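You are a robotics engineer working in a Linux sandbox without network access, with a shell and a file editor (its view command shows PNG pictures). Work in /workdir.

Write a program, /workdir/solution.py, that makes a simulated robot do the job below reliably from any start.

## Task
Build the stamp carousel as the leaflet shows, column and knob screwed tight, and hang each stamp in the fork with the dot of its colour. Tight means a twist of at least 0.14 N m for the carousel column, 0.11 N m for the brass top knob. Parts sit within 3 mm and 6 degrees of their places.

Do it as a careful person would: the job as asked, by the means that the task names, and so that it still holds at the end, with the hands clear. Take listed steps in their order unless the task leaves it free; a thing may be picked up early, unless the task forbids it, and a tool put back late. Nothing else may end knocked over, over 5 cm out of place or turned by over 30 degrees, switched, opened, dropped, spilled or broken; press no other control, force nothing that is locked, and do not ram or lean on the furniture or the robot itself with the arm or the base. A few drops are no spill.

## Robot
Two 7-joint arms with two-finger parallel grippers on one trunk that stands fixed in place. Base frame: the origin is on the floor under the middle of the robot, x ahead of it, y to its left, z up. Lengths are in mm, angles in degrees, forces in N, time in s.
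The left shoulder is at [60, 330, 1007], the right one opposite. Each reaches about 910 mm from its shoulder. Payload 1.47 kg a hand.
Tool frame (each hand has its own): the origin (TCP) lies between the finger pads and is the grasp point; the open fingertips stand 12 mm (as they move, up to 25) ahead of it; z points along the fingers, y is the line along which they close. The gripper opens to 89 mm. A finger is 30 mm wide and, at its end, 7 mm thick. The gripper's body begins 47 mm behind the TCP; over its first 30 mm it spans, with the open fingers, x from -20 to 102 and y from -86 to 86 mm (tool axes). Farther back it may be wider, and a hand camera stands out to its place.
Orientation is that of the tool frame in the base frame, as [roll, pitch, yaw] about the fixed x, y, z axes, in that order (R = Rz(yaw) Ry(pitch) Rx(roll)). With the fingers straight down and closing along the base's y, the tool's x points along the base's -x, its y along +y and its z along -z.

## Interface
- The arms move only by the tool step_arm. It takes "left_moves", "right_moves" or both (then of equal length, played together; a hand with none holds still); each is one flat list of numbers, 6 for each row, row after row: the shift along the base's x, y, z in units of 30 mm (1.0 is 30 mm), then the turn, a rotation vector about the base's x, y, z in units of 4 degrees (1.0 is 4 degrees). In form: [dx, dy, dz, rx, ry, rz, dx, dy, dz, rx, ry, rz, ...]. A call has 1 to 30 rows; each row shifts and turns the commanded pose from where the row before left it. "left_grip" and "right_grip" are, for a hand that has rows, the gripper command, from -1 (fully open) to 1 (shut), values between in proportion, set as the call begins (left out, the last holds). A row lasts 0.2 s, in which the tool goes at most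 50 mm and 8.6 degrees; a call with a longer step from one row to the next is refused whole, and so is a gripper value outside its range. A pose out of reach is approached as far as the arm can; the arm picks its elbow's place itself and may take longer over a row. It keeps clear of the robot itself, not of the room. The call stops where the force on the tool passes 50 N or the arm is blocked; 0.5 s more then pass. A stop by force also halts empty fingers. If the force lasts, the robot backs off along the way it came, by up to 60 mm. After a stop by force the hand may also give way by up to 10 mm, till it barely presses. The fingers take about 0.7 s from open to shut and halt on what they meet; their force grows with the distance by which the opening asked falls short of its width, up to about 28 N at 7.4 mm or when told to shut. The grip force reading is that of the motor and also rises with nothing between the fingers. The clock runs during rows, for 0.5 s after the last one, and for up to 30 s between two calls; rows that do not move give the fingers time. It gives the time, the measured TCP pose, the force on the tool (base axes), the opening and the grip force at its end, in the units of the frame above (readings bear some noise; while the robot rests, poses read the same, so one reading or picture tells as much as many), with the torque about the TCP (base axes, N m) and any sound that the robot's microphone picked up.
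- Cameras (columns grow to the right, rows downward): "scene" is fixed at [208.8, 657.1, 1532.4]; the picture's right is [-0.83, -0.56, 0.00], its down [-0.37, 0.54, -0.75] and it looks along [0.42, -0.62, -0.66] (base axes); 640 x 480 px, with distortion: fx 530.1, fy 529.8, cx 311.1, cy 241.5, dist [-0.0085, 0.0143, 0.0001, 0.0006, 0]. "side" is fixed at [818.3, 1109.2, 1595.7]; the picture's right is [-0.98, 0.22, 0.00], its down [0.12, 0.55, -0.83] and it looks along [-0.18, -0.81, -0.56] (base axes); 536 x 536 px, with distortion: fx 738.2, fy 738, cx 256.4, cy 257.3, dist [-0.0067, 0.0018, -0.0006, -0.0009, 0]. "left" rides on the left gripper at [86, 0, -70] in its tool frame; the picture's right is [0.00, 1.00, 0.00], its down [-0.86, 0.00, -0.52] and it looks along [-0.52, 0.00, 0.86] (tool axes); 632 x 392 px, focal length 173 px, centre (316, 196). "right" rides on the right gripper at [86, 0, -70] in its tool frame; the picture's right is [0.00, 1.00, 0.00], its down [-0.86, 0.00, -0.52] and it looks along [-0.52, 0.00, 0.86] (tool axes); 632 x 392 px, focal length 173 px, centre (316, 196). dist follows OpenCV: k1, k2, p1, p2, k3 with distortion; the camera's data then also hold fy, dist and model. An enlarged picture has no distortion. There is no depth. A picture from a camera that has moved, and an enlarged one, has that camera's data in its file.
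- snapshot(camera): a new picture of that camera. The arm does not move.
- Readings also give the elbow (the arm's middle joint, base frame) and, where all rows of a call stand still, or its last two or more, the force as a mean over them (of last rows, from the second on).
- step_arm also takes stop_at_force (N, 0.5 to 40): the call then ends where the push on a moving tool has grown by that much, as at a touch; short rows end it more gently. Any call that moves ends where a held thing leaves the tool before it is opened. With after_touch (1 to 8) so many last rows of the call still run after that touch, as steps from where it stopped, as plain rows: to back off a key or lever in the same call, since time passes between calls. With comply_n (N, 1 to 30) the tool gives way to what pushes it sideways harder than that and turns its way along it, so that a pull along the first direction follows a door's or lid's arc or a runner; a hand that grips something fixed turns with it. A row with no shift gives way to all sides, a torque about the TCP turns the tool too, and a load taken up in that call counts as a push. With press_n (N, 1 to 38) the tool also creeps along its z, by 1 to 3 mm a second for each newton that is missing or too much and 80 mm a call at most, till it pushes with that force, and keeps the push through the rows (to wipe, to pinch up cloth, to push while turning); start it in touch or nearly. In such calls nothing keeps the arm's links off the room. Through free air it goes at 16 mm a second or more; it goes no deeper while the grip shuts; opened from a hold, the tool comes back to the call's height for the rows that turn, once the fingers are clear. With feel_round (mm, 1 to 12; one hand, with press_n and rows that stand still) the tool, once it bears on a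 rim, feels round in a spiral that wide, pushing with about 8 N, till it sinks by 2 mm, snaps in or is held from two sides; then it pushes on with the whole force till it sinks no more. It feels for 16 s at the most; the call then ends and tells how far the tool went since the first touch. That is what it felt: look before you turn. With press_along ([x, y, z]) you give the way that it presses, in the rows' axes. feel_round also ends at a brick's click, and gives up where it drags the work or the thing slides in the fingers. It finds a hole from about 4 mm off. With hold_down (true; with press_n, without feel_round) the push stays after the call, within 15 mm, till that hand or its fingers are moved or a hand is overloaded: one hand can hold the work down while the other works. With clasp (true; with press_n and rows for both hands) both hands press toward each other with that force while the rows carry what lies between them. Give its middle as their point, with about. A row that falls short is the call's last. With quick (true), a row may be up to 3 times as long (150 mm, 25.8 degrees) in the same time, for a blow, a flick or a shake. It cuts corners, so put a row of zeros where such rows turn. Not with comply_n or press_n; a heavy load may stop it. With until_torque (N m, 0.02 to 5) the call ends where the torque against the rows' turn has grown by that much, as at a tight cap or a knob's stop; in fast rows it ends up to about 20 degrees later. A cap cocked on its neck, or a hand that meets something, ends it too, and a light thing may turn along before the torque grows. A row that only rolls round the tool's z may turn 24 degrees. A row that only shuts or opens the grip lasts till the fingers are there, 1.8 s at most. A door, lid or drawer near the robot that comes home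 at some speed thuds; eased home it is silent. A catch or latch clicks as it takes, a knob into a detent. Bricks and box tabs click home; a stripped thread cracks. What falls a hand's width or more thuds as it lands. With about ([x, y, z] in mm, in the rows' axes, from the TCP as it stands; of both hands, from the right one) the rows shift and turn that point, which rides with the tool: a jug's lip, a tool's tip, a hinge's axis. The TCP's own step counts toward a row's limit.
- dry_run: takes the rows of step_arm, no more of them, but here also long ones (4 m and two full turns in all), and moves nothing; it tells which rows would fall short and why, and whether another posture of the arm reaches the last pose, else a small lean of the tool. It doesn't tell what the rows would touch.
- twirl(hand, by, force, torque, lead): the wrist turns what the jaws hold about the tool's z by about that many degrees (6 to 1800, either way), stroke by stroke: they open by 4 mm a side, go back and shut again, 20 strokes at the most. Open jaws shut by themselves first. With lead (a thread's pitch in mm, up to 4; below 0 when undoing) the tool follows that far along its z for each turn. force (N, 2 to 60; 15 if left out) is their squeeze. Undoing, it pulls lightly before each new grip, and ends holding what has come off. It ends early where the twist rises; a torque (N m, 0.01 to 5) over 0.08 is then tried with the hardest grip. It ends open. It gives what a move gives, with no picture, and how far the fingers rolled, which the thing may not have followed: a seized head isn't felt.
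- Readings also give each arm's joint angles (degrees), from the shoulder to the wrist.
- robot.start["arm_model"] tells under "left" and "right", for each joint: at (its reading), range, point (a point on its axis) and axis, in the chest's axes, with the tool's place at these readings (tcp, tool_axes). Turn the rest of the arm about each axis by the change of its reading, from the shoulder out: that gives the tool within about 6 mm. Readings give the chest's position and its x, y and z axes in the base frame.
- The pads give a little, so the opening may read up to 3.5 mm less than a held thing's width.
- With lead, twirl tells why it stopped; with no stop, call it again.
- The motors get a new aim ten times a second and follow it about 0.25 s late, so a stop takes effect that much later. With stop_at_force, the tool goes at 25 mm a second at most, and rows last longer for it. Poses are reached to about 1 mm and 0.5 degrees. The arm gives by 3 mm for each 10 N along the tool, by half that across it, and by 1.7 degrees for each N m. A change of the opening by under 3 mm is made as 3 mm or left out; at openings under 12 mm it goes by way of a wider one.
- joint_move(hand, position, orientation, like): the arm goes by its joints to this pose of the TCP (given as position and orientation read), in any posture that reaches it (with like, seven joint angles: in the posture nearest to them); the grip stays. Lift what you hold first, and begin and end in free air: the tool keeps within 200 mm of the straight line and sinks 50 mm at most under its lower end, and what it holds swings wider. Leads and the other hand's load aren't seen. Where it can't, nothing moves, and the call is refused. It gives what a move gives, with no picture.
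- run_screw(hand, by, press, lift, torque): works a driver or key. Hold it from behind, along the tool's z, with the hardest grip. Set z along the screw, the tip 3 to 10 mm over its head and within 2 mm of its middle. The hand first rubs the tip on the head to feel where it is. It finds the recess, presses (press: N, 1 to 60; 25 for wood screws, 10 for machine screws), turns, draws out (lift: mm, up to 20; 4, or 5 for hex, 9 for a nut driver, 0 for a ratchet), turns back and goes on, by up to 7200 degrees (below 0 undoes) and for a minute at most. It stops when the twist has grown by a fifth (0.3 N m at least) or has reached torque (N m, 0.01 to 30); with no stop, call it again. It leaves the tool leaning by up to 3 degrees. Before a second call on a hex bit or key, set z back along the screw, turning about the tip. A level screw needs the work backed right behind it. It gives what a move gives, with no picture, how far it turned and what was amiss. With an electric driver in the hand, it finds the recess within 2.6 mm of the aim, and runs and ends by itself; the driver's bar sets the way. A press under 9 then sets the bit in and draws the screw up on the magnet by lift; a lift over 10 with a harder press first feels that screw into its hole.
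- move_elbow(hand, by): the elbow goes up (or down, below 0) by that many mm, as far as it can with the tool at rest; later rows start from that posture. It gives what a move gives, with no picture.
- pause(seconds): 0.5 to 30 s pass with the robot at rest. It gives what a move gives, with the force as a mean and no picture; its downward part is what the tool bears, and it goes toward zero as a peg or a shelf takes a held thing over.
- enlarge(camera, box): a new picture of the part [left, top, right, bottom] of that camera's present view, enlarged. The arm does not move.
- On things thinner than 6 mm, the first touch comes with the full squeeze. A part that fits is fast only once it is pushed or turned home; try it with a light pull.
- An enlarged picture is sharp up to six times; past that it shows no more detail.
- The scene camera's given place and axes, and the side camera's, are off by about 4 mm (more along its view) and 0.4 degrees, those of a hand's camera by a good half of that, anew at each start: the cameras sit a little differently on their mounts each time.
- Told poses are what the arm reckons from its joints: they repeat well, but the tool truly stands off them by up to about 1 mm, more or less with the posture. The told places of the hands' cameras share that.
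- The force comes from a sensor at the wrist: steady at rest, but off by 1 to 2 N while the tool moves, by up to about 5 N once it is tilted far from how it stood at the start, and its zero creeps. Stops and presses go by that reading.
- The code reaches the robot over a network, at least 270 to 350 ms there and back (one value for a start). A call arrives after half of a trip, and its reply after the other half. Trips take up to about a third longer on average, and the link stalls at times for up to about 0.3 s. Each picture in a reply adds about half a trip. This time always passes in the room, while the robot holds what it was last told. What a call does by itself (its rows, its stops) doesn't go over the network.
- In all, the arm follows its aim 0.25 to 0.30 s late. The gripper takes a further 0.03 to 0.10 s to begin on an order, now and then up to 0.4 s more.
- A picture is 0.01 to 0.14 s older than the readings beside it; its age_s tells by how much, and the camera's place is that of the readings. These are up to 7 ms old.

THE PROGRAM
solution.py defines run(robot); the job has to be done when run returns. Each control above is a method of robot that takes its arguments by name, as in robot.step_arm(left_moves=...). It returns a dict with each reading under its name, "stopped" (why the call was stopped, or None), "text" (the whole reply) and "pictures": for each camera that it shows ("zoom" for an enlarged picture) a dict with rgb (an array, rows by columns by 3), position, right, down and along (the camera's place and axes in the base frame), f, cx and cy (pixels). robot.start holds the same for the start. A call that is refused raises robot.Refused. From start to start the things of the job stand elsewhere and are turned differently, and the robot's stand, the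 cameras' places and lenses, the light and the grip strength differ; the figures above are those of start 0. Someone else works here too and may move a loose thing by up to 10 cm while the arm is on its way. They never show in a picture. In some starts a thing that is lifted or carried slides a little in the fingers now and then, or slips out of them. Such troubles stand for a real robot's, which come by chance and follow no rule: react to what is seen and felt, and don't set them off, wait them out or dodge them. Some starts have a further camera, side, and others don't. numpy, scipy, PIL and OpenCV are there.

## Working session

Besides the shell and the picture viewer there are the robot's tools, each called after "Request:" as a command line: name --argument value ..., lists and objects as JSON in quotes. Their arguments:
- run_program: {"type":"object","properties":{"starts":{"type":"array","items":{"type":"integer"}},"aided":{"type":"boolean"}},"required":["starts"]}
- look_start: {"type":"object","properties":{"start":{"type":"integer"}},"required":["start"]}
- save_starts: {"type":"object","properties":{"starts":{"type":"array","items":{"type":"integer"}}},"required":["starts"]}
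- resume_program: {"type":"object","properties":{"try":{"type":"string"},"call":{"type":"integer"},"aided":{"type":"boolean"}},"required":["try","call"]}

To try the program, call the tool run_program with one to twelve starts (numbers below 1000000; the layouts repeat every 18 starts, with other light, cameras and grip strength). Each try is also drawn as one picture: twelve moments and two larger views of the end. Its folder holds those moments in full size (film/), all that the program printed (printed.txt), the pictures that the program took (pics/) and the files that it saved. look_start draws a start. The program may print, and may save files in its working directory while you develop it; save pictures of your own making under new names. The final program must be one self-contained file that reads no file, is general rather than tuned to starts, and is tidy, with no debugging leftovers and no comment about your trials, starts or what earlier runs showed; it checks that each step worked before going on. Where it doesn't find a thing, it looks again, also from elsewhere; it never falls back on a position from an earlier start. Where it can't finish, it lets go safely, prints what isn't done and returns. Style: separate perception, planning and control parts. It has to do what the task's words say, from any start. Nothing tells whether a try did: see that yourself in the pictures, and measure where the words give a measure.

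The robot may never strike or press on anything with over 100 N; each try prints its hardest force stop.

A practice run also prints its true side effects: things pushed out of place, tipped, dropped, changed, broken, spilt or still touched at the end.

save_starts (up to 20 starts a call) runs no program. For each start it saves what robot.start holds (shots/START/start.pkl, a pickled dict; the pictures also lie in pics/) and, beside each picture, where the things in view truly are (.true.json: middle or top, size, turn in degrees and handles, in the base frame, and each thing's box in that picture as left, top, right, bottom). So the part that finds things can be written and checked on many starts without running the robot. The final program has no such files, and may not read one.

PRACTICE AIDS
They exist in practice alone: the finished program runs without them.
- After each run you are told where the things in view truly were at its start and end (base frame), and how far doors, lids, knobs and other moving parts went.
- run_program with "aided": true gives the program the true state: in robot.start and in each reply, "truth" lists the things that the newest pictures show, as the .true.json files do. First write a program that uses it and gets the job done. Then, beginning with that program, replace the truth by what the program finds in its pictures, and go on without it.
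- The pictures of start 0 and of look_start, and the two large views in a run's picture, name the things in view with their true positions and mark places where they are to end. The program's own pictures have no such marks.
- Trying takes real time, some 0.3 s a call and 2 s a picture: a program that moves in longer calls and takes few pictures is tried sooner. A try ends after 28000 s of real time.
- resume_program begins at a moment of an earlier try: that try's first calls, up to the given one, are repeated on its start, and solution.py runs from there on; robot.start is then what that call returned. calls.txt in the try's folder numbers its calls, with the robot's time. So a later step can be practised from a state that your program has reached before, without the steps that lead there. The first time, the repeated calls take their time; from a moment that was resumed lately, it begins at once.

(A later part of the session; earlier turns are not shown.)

```bash
cd /workdir; cat src/p2_perception.py
```

```text
# ======================================================================================
# Perception: the parts' outlines are matched with the hand cameras' pictures
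# ======================================================================================

# Log(red / green), log(blue / green) and log brightness, each as a difference from the table's.
PAINTS = {"red": (1.59, 0.03, -1.0), "yellow": (0.2, -1.96, -0.6), "green": (-1.03, -0.84, -1.0),
          "blue": (-0.42, 1.18, -0.8), "purple": (0.52, 1.16, -0.65), "black": (-0.05, 0.1, -1.2),
          "brass": (0.32, -1.02, -0.7)}


def ramp(value, zero, one):
    return np.clip((value - zero) / (one - zero), 0, 1)


def best_of(options):
    """The (score, thing) pair with the highest score."""
    return max(options, key=lambda option: option[0])


def sample(image, pixels):
    """The image's values at these (column, row) positions."""
    flat = pixels.reshape(-1, 2).astype(np.float32)
    count = len(flat)
    grid = np.concatenate([flat, np.zeros((1024 - count % 1024, 2), np.float32)]).reshape(-1, 1024, 2)
    values = cv2.remap(image, grid, None, cv2.INTER_LINEAR, borderMode=cv2.BORDER_REPLICATE)
    return values.reshape(-1, *image.shape[2:])[:count].reshape(pixels.shape[:-1] + image.shape[2:])


class Camera:
    """What is learnt about a hand camera: its error on the mount, and the table's colour in it."""

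    def __init__(self):
        self.error = np.eye(4)
        self.table_tint = np.zeros(3, np.float32)


class View:
    """The geometry of what a hand camera sees from one pose."""

    def __init__(self, camera, tool, opening, load=None):
        self.camera, self.tool, self.opening, self.load = camera, tool, int(round(opening)), load
        self.size, self.focal, self.centre = PICTURE, FOCAL, np.array(PICTURE) / 2

    @property
    def eye(self):
        return self.tool @ CAMERA_MOUNT @ self.camera.error

    def project(self, points):
        local = carry(inverse(self.eye), points)
        return local[..., :2] / np.maximum(local[..., 2:], 1.0) * self.focal + self.centre - 0.5

    def scale(self, points):
        """Pixels for each mm at these points."""
        return self.focal / np.maximum(carry(inverse(self.eye), points)[..., 2], 20.0)

    def cover(self, scene, subject):
        """For each pixel, the height below which the subject may be hidden by something else."""
        shapes = [(np.inf, carry(self.tool, solid.corners)) for solid in finger_solids(self.opening)]
        if self.load and self.load[0] is not subject:
            part, grasp = self.load
            shapes += [(np.inf, carry(self.tool @ grasp, solid.corners)) for solid in part.solids]
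        reach = np.inf          # things that stand farther off than this are behind the subject
        if subject.pose is not None and not subject.is_lost:
            reach = np.linalg.norm(carry(subject.pose, subject.corners)[:, :2] - self.eye[:2, 3], axis=1).max() + 12
        for part in scene.placed(without=[subject]):
            corners = [carry(part.pose, solid.corners) for solid in part.slices]
            shapes += [(points[:, 2].max(), points) for points in corners if part.radius > 50
                       or np.linalg.norm(points[:, :2] - self.eye[:2, 3], axis=1).min() < reach]
        heights = np.zeros(self.size[::-1], np.float32)
        for top, points in sorted(shapes, key=lambda shape: shape[0]):
            points = points[carry(inverse(self.eye), points)[:, 2] > 10]
            if len(points) > 2:
                hull = cv2.convexHull(self.project(points).round().astype(np.int32))
                cv2.fillConvexPoly(heights, hull, float(min(top, 5000.0)))
        rim = 2 * int(1 + self.focal / FOCAL) + 1
        heights = cv2.dilate(heights, np.ones((rim, rim), np.uint8))
        heights[:3], heights[-3:], heights[:, :3], heights[:, -3:] = (5000.0,) * 4
        return heights

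    def shows(self, cover, points):
        return sample(cover, self.project(points)) < points[..., 2] + 2.0


class Picture(View):
    """A view with its image."""

    def __init__(self, camera, data, opening, load=None):
        left, _, right = np.linalg.svd(np.array([data["right"], data["down"], data["along"]], float).T)
        eye = np.eye(4)
        eye[:3, :3], eye[:3, 3] = left @ right, data["position"]
        super().__init__(camera, eye @ inverse(CAMERA_MOUNT), opening, load)
        self.size, self.focal = data["rgb"].shape[1::-1], data["f"]
        self.centre = np.array([data["cx"], data["cy"]], float)
        self.image = cv2.GaussianBlur(data["rgb"].astype(np.float32), (0, 0), 0.9)
        logs = np.log(self.image + 6)
        self.tints = np.dstack([logs[..., 0] - logs[..., 1], logs[..., 2] - logs[..., 1], logs.mean(2)])
        self.likenesses, self.fields = {}, {}

    def edges(self, blur):
        """For each pixel: the doubled direction across its edge, from 0 long (grain) to 1 (a clear edge)."""
        if blur not in self.fields:
            logs = cv2.GaussianBlur(np.log(self.image + 6), (0, 0), 0.7 * blur - 0.6)
            dx, dy = blur * cv2.Sobel(logs, -1, 1, 0), blur * cv2.Sobel(logs, -1, 0, 1)
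            xx, yy, xy = [cv2.GaussianBlur((a * b).sum(2), (0, 0), blur) for a, b in ((dx, dx), (dy, dy), (dx, dy))]
            field = np.dstack([xx - yy, 2 * xy])
            size = np.linalg.norm(field, axis=2) + 1e-9
            grain = np.sqrt(np.median(xx + yy)) + 0.005
            self.fields[blur] = (field * (ramp(np.sqrt(size) / grain, 0.7, 3.0) / size)[..., None]).astype(np.float32)
        return self.fields[blur]

    def likeness(self, paint):
        """How well each pixel agrees with a paint, from 0 to 1."""
        if paint not in self.likenesses:
            red, blue, light = np.moveaxis(self.tints - self.camera.table_tint, 2, 0)
            chroma = np.hypot(red, blue)
            if paint == "black":
                like = ramp(light, -0.45, -0.85) * ramp(chroma, 0.5, 0.3)
            elif paint == "grey":
                like = ramp(blue, 0.03, 0.08) * ramp(chroma, 0.4, 0.25) * ramp(light, -0.9, -0.6)
            elif paint == "steel":
                like = ramp(chroma, 0.35, 0.2) * ramp(light, -1.3, -0.9)
            elif paint == "any":
                like = np.ones_like(red)
            else:
                tint = PAINTS[paint]
                off = np.abs(wrap(np.degrees(np.arctan2(blue, red) - np.arctan2(tint[1], tint[0]))))
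                spread = 6 if paint in ("yellow", "brass") else 12
                like = ramp(off, 2 * spread, spread) * ramp(chroma / np.hypot(*tint[:2]), 0.2, 0.45)
            self.likenesses[paint] = like.astype(np.float32)
        return self.likenesses[paint]


def learn_table_tint(pictures):
    """The table fills most of the middle of the work area, so the median there is its colour."""
    tints = []
    for picture in pictures:
        pixels = picture.project(lattice(np.arange(520, 700, 6), np.arange(-300, 400, 6), TABLE))
        tints.append(sample(picture.tints, pixels[((pixels > 0) & (pixels < picture.size)).all(1)]))
    pictures[0].camera.table_tint = np.median(np.concatenate(tints), 0)


def outline(view, solids, pose, spacing):
    """Points of the part along its outline (own frame), and the outward normals in the picture."""
    eye = inverse(view.eye) @ pose
    corners = [solid.corners[carry(eye, solid.corners)[:, 2] > 20] for solid in solids]
    rings = []
    for points in corners:
        if len(points) > 2:
            pixels = view.project(carry(pose, points))
            order = cv2.convexHull(pixels.astype(np.float32), returnPoints=False).ravel()
            along = np.roll(pixels[order], -1, 0) - pixels[order]
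            length = np.linalg.norm(along, axis=1) + 1e-9
            rings.append((points[order], pixels[order], np.c_[along[:, 1], -along[:, 0]] / length[:, None], length))
    found, normals = [np.zeros((0, 3))], [np.zeros((0, 2))]
    for points, _, normal, length in rings:
        length = length / view.scale(carry(pose, points)).mean()
        walked = np.r_[0, np.cumsum(length)]
        stops = np.arange(spacing / 2, min(walked[-1], 4000), spacing)
        side = np.searchsorted(walked, stops) - 1
        share = ((stops - walked[side]) / length[side])[:, None]
        rim = points[side] * (1 - share) + np.roll(points, -1, 0)[side] * share
        pixels, free = view.project(carry(pose, rim)), np.ones(len(rim), bool)
        for other, their_pixels, their_normal, _ in rings:
            if other is not points and len(rim):
                free &= (pixels @ their_normal.T - (their_pixels * their_normal).sum(1)).max(1) > 1
        found.append(rim[free])
        normals.append(normal[side][free])
    return np.concatenate(found), np.concatenate(normals)


class Look:
    """Some pictures, prepared for finding and measuring one part in them."""

    def __init__(self, scene, part, pictures):
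        self.scene, self.part, self.pictures = scene, part, pictures
        self.covers = [picture.cover(scene, part) for picture in pictures]

    def __iter__(self):
        return zip(self.pictures, self.covers)

    def share(self, total, seen, traced):
        """The mean merit of the points seen, less where only a sliver of those traced is in sight."""
        return total / (np.maximum(seen, traced / max(len(self.pictures), 2)) + 10)

    def match(self, pose, shifts, slack):
        """For the pose moved by each shift: the share of its outline near an edge of its paint."""
        part, paint = self.part, self.part.paint
        total, count, traced = np.zeros(len(shifts)), np.zeros(len(shifts)), 0
        for picture, cover in self:
            rim, normals = outline(picture, part.solids, pose, 3.0 + part.radius / 12)
            if not len(rim):
                continue
            points = carry(pose, rim) + shifts[:, None]
            pixels = picture.project(points)
            step = np.maximum(slack * picture.scale(carry(pose, rim)), 1.5)[:, None] * normals
            inner, outer = sample(picture.image, pixels - step), sample(picture.image, pixels + step)
            contrast = np.linalg.norm(inner - outer, axis=-1) / np.exp(picture.camera.table_tint[2])
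            like = picture.likeness(paint)
            edge = ramp(contrast, 0.04, 0.2) * sample(like, pixels - step)
            if paint != "steel":
                edge *= 1 - 0.8 * sample(like, pixels + step)
            seen = sample(cover, pixels) < points[..., 2] + 2.0
            total, count, traced = total + (edge * seen).sum(1), count + seen.sum(1), traced + len(rim)
        return self.share(total, count, traced)

    def traces(self, picture, pose):
        """The lines by which the part is measured: points (own frame), normals, and the paint within."""
        part = self.part
        is_hung = part.mounted and part in self.scene.stamps
        groups = [(part.solids[-1:] if is_hung else part.marks, part.paint)]
        if carry(inverse(pose), picture.eye[:3, 3])[2] > part.height:
            groups += [([face], part.paint if part in self.scene.stamps else "any") for face in part.faces]
        return [(*outline(picture, solids, pose, 1.5 + part.radius / 60), paint) for solids, paint in groups]

    def clarity(self, pose, shifts=np.zeros((1, 3))):
        """For the pose moved by each shift: the share of its lines that lie right on sharp edges."""
        total, count, traced = np.zeros(len(shifts)), np.zeros(len(shifts)), 0
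        for picture, cover in self:
            blur = int(np.clip(picture.scale(carry(pose, (0, 0, self.part.height / 2))) / 2.2 + 0.5, 1, 3))
            for rim, normals, paint in self.traces(picture, pose):
                if len(rim):
                    points = carry(pose, rim) + shifts[:, None]
                    pixels = picture.project(points)
                    doubled = np.c_[normals[:, 0] ** 2 - normals[:, 1] ** 2, 2 * normals[:, 0] * normals[:, 1]]
                    edge = ramp((sample(picture.edges(blur), pixels) * doubled).sum(-1), 0.3, 0.9)
                    edge *= 0.2 + 0.8 * sample(picture.likeness(paint), pixels - 2.5 * blur * normals)
                    seen = sample(cover, pixels) < points[..., 2] + 2.0
                    total, count, traced = total + (edge * seen).sum(1), count + seen.sum(1), traced + len(rim)
        return self.share(total, count, traced)

    def painted(self, points, paints):
        """For each paint and point: in what share of the pictures that show the point it has that paint."""
        total, count = np.zeros((len(paints), *points.shape[:-1])), np.zeros(points.shape[:-1])
        for picture, cover in self:
            pixels = picture.project(points)
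            seen = sample(cover, pixels) < points[..., 2] + 2.0
            total += [seen * sample(picture.likeness(paint), pixels) for paint in paints]
            count += seen
        return total / np.maximum(count, 1)

    def colouring(self, pose, shifts):
        """For the pose moved by each shift: how much of the part's paint, or the wheel's dots, is there."""
        if self.part is self.scene.wheel:
            ring = [DOT_RING * heading(angle) + PLATE * UP for angle in range(0, 360, 12)]
            return self.painted(carry(pose, ring) + shifts[:, None], COLOURS[:-1]).max(2).mean(0)
        return self.painted(carry(pose, self.part.cores) + shifts[:, None], [self.part.paint])[0].max(1)

    def search(self, stances, area, step):
        """Likely (score, pose) pairs, the best first, for the part in these stances anywhere in the area."""
        found, cell = [], 90.0
        offsets = np.arange(-cell / 2, cell / 2, step)
        shifts = lattice(offsets, offsets, 0.0)
        for x in np.arange(area[0], area[1], cell) + cell / 2:
            for y in np.arange(area[2], area[3], cell) + cell / 2:
                within = shifts[(shifts[:, 0] + x <= area[1]) & (shifts[:, 1] + y <= area[3])]
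                for stance in stances if len(within) else ():
                    pose = frame((x, y, 0)) @ stance
                    is_open = self.scene.off_leaflet(within[:, None] + carry(pose, self.part.spine)).min(1) > -4
                    scores = self.colouring(pose, within) * is_open
                    likely, scores = within[scores > 0.4], scores[scores > 0.4]
                    if len(likely):
                        if self.part is not self.scene.wheel:
                            scores = self.match(pose, likely, max(2.0, 0.75 * step))
                        found.append((scores.max(), frame(likely[scores.argmax()]) @ pose))
        return sorted(found, key=lambda option: -option[0])

    def best_turn(self, pose, yaws, shifts, rate=None):
        """The best (score, pose) among these turns about the upright and these shifts."""
        middle, options = carry(pose, self.part.height / 2 * UP), []
        for yaw in yaws:
            turn = frame(middle, yaw) @ frame(-middle) @ pose
            scores = (rate or self.clarity)(turn, shifts)
            options.append((scores.max(), frame(shifts[scores.argmax()]) @ turn))
        return best_of(options)

    def square_up(self, pose, span, slack=3.0):
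        """A stamp's pose, spun so that the top of its block runs along the edges near it; and how sharp they are."""
        length, depth, top = STAMP_BLOCK
        halves = np.array([length, depth, length, depth])
        along, out = np.meshgrid(np.linspace(-0.92, 0.92, 25), np.arange(-slack, slack + 0.1, 0.25))
        rims = np.array([carry(frame(yaw=90 * k), np.dstack([along * halves[k], halves[k - 1] + out, top + 0 * out]))
                         for k in range(4)])
        poses = [pose @ frame(yaw=spin) for spin in np.arange(-span, span + 0.1, 0.5)]
        points, scores = np.array([carry(each, rims) for each in poses]), 0.0
        for picture, cover in self:
            tints, seen = sample(picture.tints, picture.project(points)), picture.shows(cover, points)
            jumps = (tints[:, :, 2:] - tints[:, :, :-2]) * (seen[:, :, 2:] & seen[:, :, :-2])[..., None]
            scores = scores + np.linalg.norm(jumps.mean(3), axis=-1).max(2) @ halves
        return scores.max(), poses[scores.argmax()]

    def fit(self, pose, doubt, basis=None, reach=2.0):
        """Pull the lines onto the edges. Doubt: how far each of the six motions of the basis may go."""
        basis = frame(pose[:3, 3]) if basis is None else basis
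        free, motion = np.flatnonzero(doubt), np.zeros(6)

        def moved(by):
            return basis @ nudge(by) @ inverse(basis) @ pose

        def across(picture, rim, normals, by):
            return (picture.project(carry(moved(by), rim)) * normals).sum(1)

        for span in np.geomspace(reach, 0.8, 6):
            slopes, misses, weights = [np.zeros((0, len(free)))], [[]], [[]]
            for picture, cover in self:
                for rim, normals, paint in self.traces(picture, moved(motion)):
                    seen = picture.shows(cover, carry(moved(motion), rim))
                    if seen.sum() < 5:
                        continue
                    rim, normals = rim[seen], normals[seen]
                    points = carry(moved(motion), rim)
                    scale = picture.scale(points)
                    miss, weight = nearest_edges(picture, paint, picture.project(points), normals, span * scale)
                    now = across(picture, rim, normals, motion)
                    slope = [across(picture, rim, normals, motion + 0.01 * np.eye(6)[k]) - now for k in free]
                    slopes.append(np.array(slope).T / 0.01 / scale[:, None])
                    misses.append(miss / scale)
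                    weights.append(weight)
            slope, miss, weight = np.concatenate(slopes), np.concatenate(misses), np.concatenate(weights)
            change, prior = np.zeros(len(free)), 1 / np.array(doubt, float)[free] ** 2
            for _ in range(6):
                trust = weight / (1 + ((miss - slope @ change) / (span / 4)) ** 2) / 0.5 ** 2
                change = np.linalg.solve(slope.T @ (slope * trust[:, None]) + np.diag(prior),
                                         slope.T @ (trust * miss) - prior * motion[free])
            motion[free] += change
        return moved(motion)


def nearest_edges(picture, paint, pixels, normals, spans):
    """Along each normal: how many pixels off the likeliest edge lies, and a weight for it."""
    spans = np.maximum(spans, 2.0)
    ticks = np.linspace(-1.5, 1.5, 37)
    line = pixels[:, None] + (spans[:, None] * ticks)[..., None] * normals[:, None]
    aside = 1.5 * np.c_[-normals[:, 1], normals[:, 0]][:, None]
    profile = sum(sample(picture.image, line + k * aside) for k in (-1, 0, 1)) / 3
    jump = np.linalg.norm(profile[:, 6:] - profile[:, :-6], axis=2) / np.exp(picture.camera.table_tint[2])
    like = sample(picture.likeness(paint), line - 1.5 * normals[:, None])[:, :-6]
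    ticks = ticks[3:-3]
    peaks = (jump[:, 1:-1] >= jump[:, :-2]) & (jump[:, 1:-1] >= jump[:, 2:])
    merit = (np.sqrt(jump) * (0.15 + like) * np.exp(-ticks ** 2))[:, 1:-1] * peaks
    best, rows = merit.argmax(1) + 1, np.arange(len(pixels))
    before, peak, after = jump[rows, best - 1], jump[rows, best], jump[rows, best + 1]
    between = np.clip(0.5 * (before - after) / np.minimum(before - 2 * peak + after, -1e-9), -1, 1)
    weight = ramp(peak, 0.01, 0.1) * (0.15 + 0.85 * like[rows, best]) * peaks.any(1)
    return (ticks[best] + between * (ticks[1] - ticks[0])) * spans, weight


def around(place, radius):
    return place[0] - radius, place[0] + radius, place[1] - radius, place[1] + radius


def lattice(xs, ys, zs):
    return np.stack(np.meshgrid(xs, ys, zs), -1).reshape(-1, 3)


def grid(radius, step):
    ticks = np.arange(-radius, radius + step / 2, step)
    return lattice(ticks, ticks, 0.0)


def find_leaflet(scene, pictures):
    look = Look(scene, scene.leaflet, pictures)
    stances = [frame((0, 0, TABLE + 4), yaw, LEAFLET_LEAN) for yaw in (-6, -3, 0, 3, 6)]
    found = look.search(stances, (600, 950, -400, 400), 10.0)
    if not found or found[0][0] < 0.3:
        return None
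    _, pose = look.best_turn(found[0][1], np.arange(-3, 3.1, 0.75), grid(12.5, 2.5), partial(look.match, slack=3.0))
    return look.fit(pose, (5, 5, 0, 0, 0, 2), reach=4.0)


def find_foot_roughly(scene, pictures):
    """The foot's pose in pictures of cameras that are not calibrated yet."""
    found = Look(scene, scene.foot, pictures).search([frame(TABLE * UP)], WORK_AREA, 6.0)
    return found[0][1] if found and found[0][0] > 0.3 else None


def calibrate_camera(scene, pictures):
    """Fit the camera's error and the foot's place to views of the foot. Returns whether they agree."""
    camera, looks = pictures[0].camera, [Look(scene, scene.foot, [picture]) for picture in pictures]
    guess = np.r_[np.zeros(6), scene.foot.place[:2]]

    def misses(guess, spots, depth_weight):
        eyes = [picture.tool @ CAMERA_MOUNT @ nudge(guess[:6]) for picture in pictures]
        miss = np.array([carry(inverse(eye), (*guess[6:], TABLE)) for eye in eyes]) - spots
        return miss - (1 - depth_weight) * unit(spots) * dot(miss, unit(spots))

    def strain(guess, *measured):
        return np.r_[misses(guess, *measured).ravel() / 0.2, guess[:6] / (3, 3, 4, 0.3, 0.3, 0.3)]

    # How far off the foot is shows in its size, but only once its rim is followed all round.
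    for radius, depth_weight in ((12, 0.0), (4, 0.0), (0, 0.3), (0, 0.3)):
        poses = [look.best_turn(frame((*guess[6:], TABLE)), (0,), grid(radius, 1.0))[1] for look in looks]
        poses = [look.fit(pose, (3, 3, 10 * depth_weight, 0, 0, 0)) for look, pose in zip(looks, poses)]
        clarity = min(look.clarity(pose)[0] for look, pose in zip(looks, poses))
        spots = np.array([carry(inverse(picture.eye), pose[:3, 3]) for picture, pose in zip(pictures, poses)])
        guess = least_squares(strain, guess, args=(spots, depth_weight), loss="soft_l1", f_scale=3).x
        camera.error = nudge(guess[:6])
    if clarity < 0.4 or np.linalg.norm(misses(guess, spots, depth_weight), axis=1).max() > 3:
        camera.error = np.eye(4)
        return False
    scene.foot.pose = frame((*guess[6:], TABLE))
    return True


def find_resting(scene, part, pictures, area, stance):
    """The (score, pose) of a part that rests on the table in this stance, turned any way."""
    look = Look(scene, part, pictures)
    if 30 < lean_of(stance) < 150:
        rough_yaws, fine_yaws = range(0, 360, 15), range(-12, 13, 3)
    else:
        rough_yaws, fine_yaws = range(0, 180, 45) if part in scene.stamps else (0,), part.yaws
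    step = 3.0 if part.radius < 50 and len(rough_yaws) < 10 else 4.5
    found = look.search([frame(TABLE * UP, yaw) @ stance for yaw in rough_yaws], area, step)
    if not found:
        return 0.0, None
    count, shifts = 2 if len(rough_yaws) < 10 else 4, grid(6, 1.0)
    if part is scene.column:
        count, shifts = 12, grid(24 if len(fine_yaws) == 1 else 10, 1.0)
    _, pose = best_of(look.best_turn(pose, fine_yaws, shifts) for _, pose in found[:count])
    pose = look.fit(pose, (3, 3, 0, 0, 0, 8 * (len(fine_yaws) > 1)))
    return look.clarity(pose)[0], pose


def find_near(scene, part, pictures, pose, radius, yaws=(0,)):
    """The (score, pose) of a part that may have shifted or turned a little on its level."""
    look = Look(scene, part, pictures)
    pose = look.fit(look.best_turn(pose, yaws, grid(radius, 1.0))[1], (3, 3, 0, 0, 0, 3 * (len(yaws) > 1)))
    return look.clarity(pose)[0], pose


def find_hanging(scene, stamp, picture, span):
    """The pose of a stamp in its fork, turned as its block and its label are seen to be, if they show clearly."""
    sharpness, pose = Look(scene, stamp, [picture]).square_up(stamp.pose, span, 4.0)
    if sharpness < 10:
        return stamp.pose
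    return pose @ frame(yaw=180 * (label_evidence(scene, stamp, [picture], pose) < -0.6))


def has_gone(scene, part, picture):
    """Whether the part's place is in plain view and shows nothing of it."""
    look, is_plain = Look(scene, part, [picture]), part is scene.column
    in_view = picture.shows(look.covers[0], carry(part.pose, part.skin)).mean() > 0.8
    if not in_view or picture.scale(part.place) < (0.6 if is_plain else 0.42):
        return False
    has_paint = not is_plain and look.colouring(part.pose, grid(3, 3)).max() > 0.3
    return not has_paint and look.clarity(part.pose, grid(4, 1)).max() < 0.3


def find_in_fingers(scene, picture):
    """The (score, grasp) of the held part. It mostly has only spun or sunk; more takes clear evidence."""
    part, grasp = picture.load
    look, before = Look(scene, part, [picture]), picture.tool @ grasp
    held = carry(inverse(grasp), (fingertip(picture.opening) - 9) * UP) * UP
    grip = carry(before, held)
    upright, pivot = frame(grip, yaw_of(picture.tool)), picture.tool @ frame(carry(grasp, held))
    can_spin = len(part.yaws) > 1 and lean_of(before) < 30

    def rate(pose, shifts):
        change = carry(pose, part.corners[::5]) + shifts[:, None] - carry(before, part.corners[::5])
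        change = np.linalg.norm(change, axis=2).max(1)
        return look.clarity(pose, shifts) - 0.05 * ramp(change, 1.5, 4) - 0.003 * change

    def shifts_of(xs, ys, zs):
        return lattice(xs, ys, zs) @ upright[:3, :3].T

    spins = range(-18, 19, 2) if can_spin else (0,)
    score, pose = look.best_turn(before, spins, shifts_of(0, (-0.5, 0, 0.5), np.arange(-22, 2, 0.5)), rate)
    swings = [pivot @ frame(pitch=swing) @ inverse(pivot) @ pose for swing in np.arange(-20, 21, 2)]
    shifts = shifts_of(np.arange(-6, 7), (-1, 0, 1), np.arange(-8, 9))
    swung_score, swung = best_of(look.best_turn(each, (0,), shifts, rate) for each in swings)
    if swung_score > max(1.4 * score, 0.4):
        pose = look.fit(swung, (0.7, 0.3, 0.7, 0.3, 1.0, 3.0 * can_spin), pivot)
        score = look.clarity(pose)[0]
    else:
        pose = look.fit(pose, (0, 0.5, 1.0, 0.5, 0.5, 2.0 * can_spin), upright)
        sunk, spun = (carry(pose, held) - grip) * UP, yaw_of(pose @ inverse(before)) * can_spin
        score, pose = look.clarity(pose)[0], frame(grip + sunk, spun) @ frame(-grip) @ before
    if can_spin and part in scene.stamps:
        pose = look.square_up(pose, 25)[1]
    return score, inverse(picture.tool) @ pose


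def find_dangling(scene, picture):
    """The (score, grasp) of a column that hangs by its pin, swung any way between the fingertips."""
    look, options = Look(scene, scene.column, [picture]), []
    for swing in range(-50, 51, 2):
        pivot = picture.tool @ frame(FINGERTIP * UP, pitch=swing)
        shifts = lattice(np.arange(-13, 14), 0, np.arange(16) + abs(swing) / 6) @ pivot[:3, :3].T
        score, pose = look.best_turn(pivot @ frame(COLUMN_SHOULDER * UP, roll=180), (0,), shifts)
        options.append((score - 0.0005 * abs(swing), inverse(picture.tool) @ pose))
    return best_of(options)


def label_evidence(scene, stamp, pictures, pose):
    """Above zero if the label is on the -y face of a stamp at this pose, below zero if on the other.

    A label shows by its lettering or by the lack of paint. From afar, a shaded one looks black."""
    evidence, xs = 0.0, np.linspace(-14, 14, 29)
    for picture, cover in Look(scene, stamp, pictures):
        is_sharp = ramp(picture.scale(pose[:3, 3]), 1.0, 1.6)
        for side in (-1, 1):
            face = carry(pose, [[(x, STAMP_BLOCK[1] * side, z) for z in (8, 10, 12)] for x in xs])
            facing = side * pose[:3, 1] @ unit(picture.eye[:3, 3] - face.mean((0, 1)))
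            weight = ramp(facing, 0.25, 0.5) * ramp(picture.shows(cover, face).mean(), 0.85, 1.0)
            tints = sample(picture.tints, picture.project(face)).reshape(len(xs), -1)
            ripple = (tints - np.polyval(np.polyfit(xs, tints, 1), xs[:, None])).std(0).reshape(3, 3)
            lettered = ramp(np.median(np.linalg.norm(ripple, axis=1)), 0.11, 0.18)
            bare = ramp(sample(picture.likeness(stamp.paint), picture.project(face)).mean(), 0.4, 0.1)
            plain = (1 - max(bare, lettered)) * (is_sharp if stamp.paint == "black" else 1)
            evidence += side * weight * (plain - max(bare, lettered * is_sharp))
    return float(evidence)


def read_dots(scene, pictures, pose):
    """The wheel's pose, turned by sixths so that its dots agree with those seen before; notes their colours."""
    misfits, paints = np.zeros((6, len(COLOURS))), np.array([PAINTS[colour] for colour in COLOURS])
    for picture, cover in Look(scene, scene.wheel, pictures):
        for k in range(6):
            spot = carry(pose, DOT_RING * heading(60 * k) + grid(2, 2) + (0, 0, PLATE))
            if picture.shows(cover, spot).all():
                tint = np.median(sample(picture.tints, picture.project(spot)), 0) - picture.camera.table_tint
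                misfit = np.linalg.norm((tint - paints) * (1, 1, 0.4), axis=1)
                misfits[k] += np.minimum(misfit, 1.5) * min(picture.scale(spot[0]), 2.0)
    sums = [scene.dot_misfits + np.roll(misfits, -k, 0) for k in range(6)]
    sixths = int(np.argmin([total[linear_sum_assignment(total)].sum() + 0.01 * k for k, total in enumerate(sums)]))
    scene.dot_misfits = sums[sixths]
    scene.forks = {COLOURS[colour]: 60.0 * k for k, colour in zip(*linear_sum_assignment(sums[sixths]))}
    return pose @ frame(yaw=60 * sixths)
```

```bash
cd /workdir; sed -n 1,330p src/p3_planning.py
```

```text
# ======================================================================================
# Planning: reach, clearance, routes, viewpoints, grasps and resting spots
# ======================================================================================

WRIST_BACK, WRIST_ASIDE, UPPER_ARM, FOREARM, REACH = 246.4, 76.0, 297.6, 351.2, 640.0
AMPLE = 30.0                    # clearances are counted up to this
LEANS = (0, 10, 20, 30, 40, 50)
SPINS = np.arange(0, 360, 15)
ENTRY_RING, ENTRY_LIFT = 100.0, 10.0    # where a stamp begins its way into the fork
CARRY_HEIGHTS = (23, 42, 64, 90, 120, 150, 180, 215)    # of a part's underside over the table
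# What a part can catch on, from the top down: the height over its seat, and how near it must be to pass.
RIMS = {"column": ((14.0, 0.6),), "wheel": ((33.0, 2.3), (22.0, 0.4)), "knob": ((11.0, 0.6),)}


class Crowded(Trouble):
    """No hand can get at a part as things stand."""


class Posture:
    """The arm's shape at a stack of hand poses, with the elbow up."""

    def __init__(self, hand, poses):
        tool = tool_frame(poses)
        along = tool[:, :3, 2]
        flange = tool[:, :3, 3] - WRIST_BACK * along - SHOULDERS[hand]
        forearm = unit(flange * (1, 1, 0)) - 0.05 * UP
        for _ in range(3):
            outward = unit(forearm - dot(forearm, along) * along)
            wrist = flange - WRIST_ASIDE * outward
            span = np.linalg.norm(wrist, axis=1, keepdims=True)
            bend = np.arccos(np.clip((FOREARM ** 2 + span ** 2 - UPPER_ARM ** 2) / (2 * FOREARM * span), -1, 1))
            pitch = np.arcsin(wrist[:, 2:] / span) - bend - np.radians(12.75)
            level = unit(wrist * (1, 1, 0))
            forearm = level * np.cos(pitch) + UP * np.sin(pitch)
        self.span, self.level, self.forearm, self.wrist = span[:, 0], level, forearm, wrist + SHOULDERS[hand]
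        self.wrist_bend = np.degrees(np.arccos(np.clip(dot(forearm, along)[:, 0], -1, 1)))
        self.wrist_roll = np.degrees(np.arccos(np.clip(dot(outward, tool[:, :3, 0])[:, 0], -1, 1)))
        bent_to = unit(along - dot(along, forearm) * forearm)
        overhand = dot(bent_to, level * np.sin(pitch) - UP * np.cos(pitch))[:, 0] > 0.2
        self.regular = (self.wrist_bend > 14) & overhand & (self.span > 280)
        self.reachable = self.regular & (self.span < REACH) & (self.wrist_roll < 150)

    @property
    def strain(self):
        return (2 * ramp(self.span, REACH - 25, REACH) + 2 * ramp(self.wrist_roll, 100, 150)
                + self.wrist_roll / 180 + 2 * ramp(self.wrist_bend, 30, 14))


def bearing(hand, place):
    return np.degrees(np.arctan2(place[1] - SHOULDERS[hand][1], place[0] - SHOULDERS[hand][0]))


def unwound(hand, q):
    """The same pose with its azimuth within half a turn of the arm's own direction."""
    toward = bearing(hand, q)
    return np.r_[q[:3], toward + wrap(q[3] - toward), q[4]]


def within_reach(hand, poses):
    """The poses drawn toward the shoulder by as much as they lie out of reach."""
    poses = np.array(poses, float)
    for _ in range(3):
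        posture = Posture(hand, poses)
        poses[:, :3] -= posture.level * 1.05 * np.maximum(posture.span - REACH, 0)[:, None]
    return poses


def loaded_skin(opening, load):
    skin = hand_skin(int(round(opening)))
    return np.concatenate([skin, carry(load[1], load[0].skin)]) if load else skin


def clearance(scene, hand, poses, opening, load=None, without=()):
    """For each pose: the least gap between hand, forearm or load and all that stands about."""
    if len(poses) > 100:
        return np.concatenate([clearance(scene, hand, poses[k:k + 100], opening, load, without)
                               for k in range(0, len(poses), 100)])
    skin, posture = loaded_skin(opening, load), Posture(hand, poses)
    forearm = posture.wrist[:, None] - posture.forearm[:, None] * np.arange(0, 240, 30)[:, None]
    points = np.concatenate([carry(tool_frame(poses), skin), forearm], 1)
    girth = np.tile(np.r_[np.zeros(len(skin)), np.full(forearm.shape[1], 58.0)], len(poses))
    owner = np.repeat(np.arange(len(poses)), points.shape[1])
    points = points.reshape(-1, 3)
    bottom = points[:, 2] - girth
    gaps = np.minimum(bottom.reshape(len(poses), -1).min(1) - scene.floor(), AMPLE)
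    for part in scene.placed([*without, load and load[0]]):
        corners = carry(part.pose, np.concatenate([solid.corners for solid in part.bulk]))
        low, high = corners.min(0) - AMPLE, corners.max(0) + AMPLE
        near = np.flatnonzero(bottom < high[2])
        for axis in (1, 0):
            along = points[near, axis]
            near = near[(along + girth[near] > low[axis]) & (along - girth[near] < high[axis])]
        if len(near):
            local = carry(inverse(part.pose), points[near])
            np.minimum.at(gaps, owner[near], np.min([s.distance(local) for s in part.bulk], 0) - girth[near])
    wall = (scene.wall() - points[:, 0] - girth).reshape(len(poses), -1).min(1)
    return np.minimum(gaps, wall)


def measure(poses, stride, swing):
    """The length walked along these poses, in steps of so many mm or degrees."""
    steps = np.diff(poses, axis=0)
    lengths = np.maximum(np.linalg.norm(steps[:, :3], axis=1) / stride, np.hypot(steps[:, 3], steps[:, 4]) / swing)
    return np.r_[0, np.cumsum(lengths + 1e-9)]


def resample(poses, walked, stops):
    return np.stack([np.interp(stops, walked, column) for column in np.transpose(poses)], -1)


def refine(corners):
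    """Poses close enough together for checking the clearance along a route."""
    walked = measure(corners, 9, 4)
    return resample(corners, walked, np.linspace(0, walked[-1], int(walked[-1]) + 3))


def plan_route(scene, hand, start, goal, opening, load=None):
    """Poses from start to goal: up, across and down, where possible over all the loose things."""
    goal = unwound(hand, goal)
    hang = start[2] - carry(tool_frame(start), loaded_skin(opening, load))[:, 2].min()
    is_far = np.linalg.norm(goal[:2] - start[:2]) > 40
    wanted = min(20.0, clearance(scene, hand, np.array([start, goal]), opening, load).min() - 1)
    routes = []
    for rise, inward in itertools.product((0, 25, 50, 80, 120, 170, 230), (0, 90, 180)):
        height = max(start[2], goal[2]) + rise
        above = [np.r_[q[:2], height, q[3:]] for q in (start, goal)]
        middle = shifted((above[0] + above[1]) / 2, (-inward, 0, 0))
        corners = np.array([start, above[0], middle, above[1], goal])
        too_low = max(0.0, scene.tallest_loose(load) + 15 + hang - height) * is_far
        off_table = max(0.0, -scene.inland(middle)) if load else 0.0
        routes.append((measure(corners, 1, np.inf)[-1] + 4 * (too_low + off_table), corners))
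    if not is_far:
        routes.append((0.0, np.array([start, goal])))
    best = (-np.inf, None)
    for _, corners in sorted(routes, key=lambda route: route[0]):
        poses = refine(corners)
        poses[1:-1] = within_reach(hand, poses[1:-1])
        if Posture(hand, poses[1:-1]).regular.all():
            gap = clearance(scene, hand, poses[1:-1], opening, load).min()
            if gap >= wanted:
                return poses
            best = best_of([best, (gap, poses)])
    if best[0] < min(4.0, wanted):
        raise Trouble("there is no free way for the %s hand" % hand)
    return best[1]


def has_route(scene, hand, start, goal, width, load):
    try:
        plan_route(scene, hand, unwound(hand, start), goal, width, load)
    except Trouble:
        return False
    return True


def drop_risk(scene, part, spots, heights=0.0):
    """How badly the part may end up if it falls at these spots: off the table, or against the leaflet."""
    scatter = 10 + 0.3 * (heights + part.height / 2)
    return (40 * np.exp(-np.maximum(scene.inland(spots) + 25, 0) / scatter)
            + 12 * np.exp(-np.maximum(scene.off_leaflet(spots), 0) / scatter / 1.5))


def cheapest_path(points, costs, first, last):
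    """The flat indices along the cheapest path through a lattice with a cost for each mm; or None."""
    index, points, costs = np.arange(costs.size).reshape(costs.shape), points.reshape(-1, 3), costs.ravel()
    padded = np.pad(index, 1, constant_values=-1)
    neighbours = [np.roll(padded, step, (0, 1, 2))[1:-1, 1:-1, 1:-1] for step in itertools.product((-1, 0, 1), repeat=3)]
    starts, ends = np.tile(index.ravel(), len(neighbours)), np.ravel(neighbours)
    usable = (ends > starts) & np.isfinite(costs[starts] + costs[ends])
    starts, ends = starts[usable], ends[usable]
    weights = (np.linalg.norm(points[starts] - points[ends], axis=1) + 0.1) * (costs[starts] + costs[ends])
    graph = coo_matrix((weights, (starts, ends)), shape=(costs.size, costs.size))
    onward, path = dijkstra(graph, directed=False, indices=last, return_predecessors=True)[1], [first]
    while path[-1] >= 0 and path[-1] != last:
        path.append(onward[path[-1]])
    return path if path[-1] == last else None


def plan_low_route(scene, hand, start, goal, opening, load):
    """Poses from start to goal that keep the load low, round the other things and off the table's edges."""
    goal = unwound(hand, goal)
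    way = (goal - start)[:3] * (1, 1, 0)
    count = int(round(np.linalg.norm(way) / 22))
    if count == 0:
        return plan_route(scene, hand, start, goal, opening, load)
    ground = TABLE + start[2] - carry(tool_frame(start) @ load[1], load[0].corners)[:, 2].min()
    levels = [z for z in ground + np.array(CARRY_HEIGHTS) if min(abs(z - start[2]), abs(z - goal[2])) > 8]
    levels = np.unique([start[2], goal[2], *levels])
    ahead, aside, up = np.meshgrid(np.arange(-3, count + 4) / count, np.arange(-8, 9) * 22, levels, indexing="ij")
    points = start[:3] + np.stack([ahead, aside, up - start[2]], -1) @ [way, unit(np.cross(UP, way)), UP]
    gone, left = (np.linalg.norm(points - q[:3], axis=-1).ravel() for q in (start, goal))
    poses = np.c_[points.reshape(-1, 3), start[3:] + np.outer(gone / (gone + left), goal[3:] - start[3:])]
    ends, posture = [gone.argmin(), left.argmin()], Posture(hand, poses)
    usable = posture.regular & (posture.span < REACH + 3) & (gone + left < 22 * count + 420)
    usable[ends], gaps = True, np.full(len(poses), -np.inf)
    gaps[usable] = clearance(scene, hand, poses[usable], opening, load)
    least = min(6.0, gaps[ends].min() - 1)
    heights = np.maximum(poses[:, 2] - ground, 0)
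    beside = np.min([detour(poses[:, :3], [part.spot]) - part.radius for part in scene.placed([scene.leaflet])], 0)
    overhang = ramp(beside - load[0].radius, 25, 0) * ramp(heights, CARRY_HEIGHTS[0], 64)
    costs = 1 + heights / 15 + drop_risk(scene, load[0], poses[:, :3], heights) + 12 * overhang + 25 * ramp(gaps, 17, 5)
    costs[gaps < least] = np.inf
    for _ in range(12):
        path = cheapest_path(points, costs.reshape(ahead.shape), *ends)
        if path is None:
            break
        route = refine(poses[path])
        gaps = clearance(scene, hand, route, opening, load)
        if gaps.min() >= least:
            return route
        nearest = np.argsort(np.linalg.norm(poses[path, :3] - route[gaps.argmin(), :3], axis=1))[:2]
        costs[np.take(path, nearest)] *= 3
    return plan_route(scene, hand, start, goal, opening, load)


def slant(direction, slope):
    """The unit vector that rises at a slope toward a direction."""
    return heading(direction) * np.cos(np.radians(slope)) + UP * np.sin(np.radians(slope))


def plan_viewpoint(scene, hand, view, part, wish, distance, tilts, sight=None, sides=()):
    """A hand pose from which the camera sees the part well, turned and tilted much as wished.

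    The camera stands over the part, unless the wished direction of the part in the picture
    (down, right) is given as sight, or the sides from which it should be seen."""
    targets = carry(part.pose, part.landmarks)
    middle = (targets.min(0) + targets.max(0)) / 2
    options = np.array(list(itertools.product(
        (0, -25, 25, -50, 50, -90, 90, -130, 130), tilts, (1, 1.2, 1.45, 1.8),
        (-42, -34, -26, -14, 0), (0, -20, 20, -40, 40))), float)
    turn, tilt, far, down, right = options.T
    poses = np.c_[np.zeros((len(options), 3)), wish[3] + turn, tilt]
    eyes = tool_frame(poses) @ CAMERA_MOUNT
    rays = unit(np.c_[np.tan(np.radians(right)), np.tan(np.radians(down)), np.ones(len(options))])
    rays = np.einsum("nij,nj->ni", eyes[:, :3, :3], rays)
    poses[:, :3] = middle - distance * far[:, None] * rays - eyes[:, :3, 3]
    posture = Posture(hand, poses)
    cost = np.abs(turn) / 25 + np.abs(tilt - wish[4]) / 10 + 6 * (far - 1) + posture.strain / 2
    if sight:
        cost += np.hypot(down - sight[0], right - sight[1]) / 10
    elif sides:
        cost += 90 * (1 + (rays @ np.transpose(sides)).min(1)) + np.abs(right) / 30
    else:
        cost += 12 * (1 + rays[:, 2]) + np.abs(right) / 20
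    is_over_all = poses[:, 2] > scene.tallest_loose(None) + 40
    order = [k for k in np.argsort(cost) if posture.reachable[k] and (is_over_all[k] or not sides)]
    best = (np.inf, None)
    for first in range(0, len(order), 30):
        batch = order[first:first + 30]
        for k, gap in zip(batch, clearance(scene, hand, poses[batch], view.opening, view.load)):
            if cost[k] >= best[0]:
                return best[1]
            if gap > 15:
                trial = View(view.camera, tool_frame(poses[k]), view.opening, view.load)
                hidden = 1 - trial.shows(trial.cover(scene, part), targets).mean()
                best = min(best, (cost[k] + 20 * hidden, poses[k]), key=lambda option: option[0])
    if best[1] is None:
        raise Trouble("the %s hand can't get a view of the %s" % (hand, part.name))
    return best[1]


def opening_for(part, width=None):
    """How far the fingers open for a part that stands, or for one that lies and is this wide."""
    return part.width + 22.0 if width is None else min(width + 16.0, 89.0)


def hover_for(part):
    """How far over its grasp the hand waits and looks."""
    return 55.0 if part.pose is not None and part.is_fallen else part.height - part.lowest_tip + 28.0


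def grasp_frame(part, lean, spin):
    """The part's frame in the tool's, held as deep as the fingertips' lower corner allows."""
    sine, cosine = np.sin(np.radians(lean)), np.cos(np.radians(lean))
    aside = -10 * sine
    depth = FINGERTIP - (part.grip_height - part.lowest_tip - (12 + aside) * sine) / cosine
    tool = tool_frame((0, 0, part.grip_height, spin, lean)) @ frame((-aside, 0, -min(depth, FINGERTIP - 3)))
    return inverse(tool)


def holding_pose(part, pose, grasp):
    """The hand pose that brings the held part to this pose; exact at the point where it joins."""
    joint = np.array([0, 0, STAMP_HANG - 10 if part.name.endswith("stamp") else 0.0])
    q = tool_pose(pose @ inverse(grasp))
    return shifted(q, carry(pose, joint) - carry(tool_frame(q) @ grasp, joint))


def stage_costs(scene, hand, part, poses, stages, spare=0.0, caution=0.0, opening=None):
    """The cost of working at each pose, infinite where it can't be done.

    The stages are the shifts from the pose that the hand must reach too. Spare is reach kept in
    reserve, caution the cost of a close shave."""
    cost, opening = (poses[:, 4] / 10) ** 2, opening_for(part) if opening is None else opening
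    for shift in stages:
        posture = Posture(hand, poses + np.r_[shift, 0, 0])
        cost = cost + np.where(posture.reachable & (posture.span < REACH - spare), posture.strain / len(stages), np.inf)
    for shift in stages:
        alive = np.flatnonzero(np.isfinite(cost))
        if len(alive):
            gaps = clearance(scene, hand, poses[alive] + np.r_[shift, 0, 0], opening, without=[part])
            tightness = 4 * ramp(gaps, 20, 0) / len(stages) + caution * ramp(gaps, 7, 1)
            cost[alive] += np.where(gaps > 1.0 + spare / 8, tightness, np.inf)
    return cost


def grasp_costs(scene, hand, part, pose, stages, leans, **options):
    """stage_costs for each lean (rows) and spin (columns) of the hand on the part at this pose."""
    cost = np.full((len(LEANS), len(SPINS)), np.inf)
    for row, lean in enumerate(LEANS):
        if lean in leans:
            poses = np.array([tool_pose(pose @ inverse(grasp_frame(part, lean, spin))) for spin in SPINS])
            cost[row] = stage_costs(scene, hand, part, poses, stages, **options)
    return cost


def table_costs(scene, hand, part, pose, spare=0.0):
    return grasp_costs(scene, hand, part, pose, [0 * UP, hover_for(part) * UP], LEANS, spare=spare, caution=25)


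def entry_shift(scene, seat):
    """From a stamp's seat to where it begins its way in."""
    return unit((seat[:3, 3] - scene.wheel.place) * (1, 1, 0)) * (ENTRY_RING - FORK_RING) + ENTRY_LIFT * UP


def seat_costs(scene, hand, part):
    seat = scene.seat(part)
    if part in scene.stamps:
        stages = [0 * UP, entry_shift(scene, seat), entry_shift(scene, seat) + 55 * UP, 35 * UP]
        return grasp_costs(scene, hand, part, seat, stages, LEANS[:4])
```

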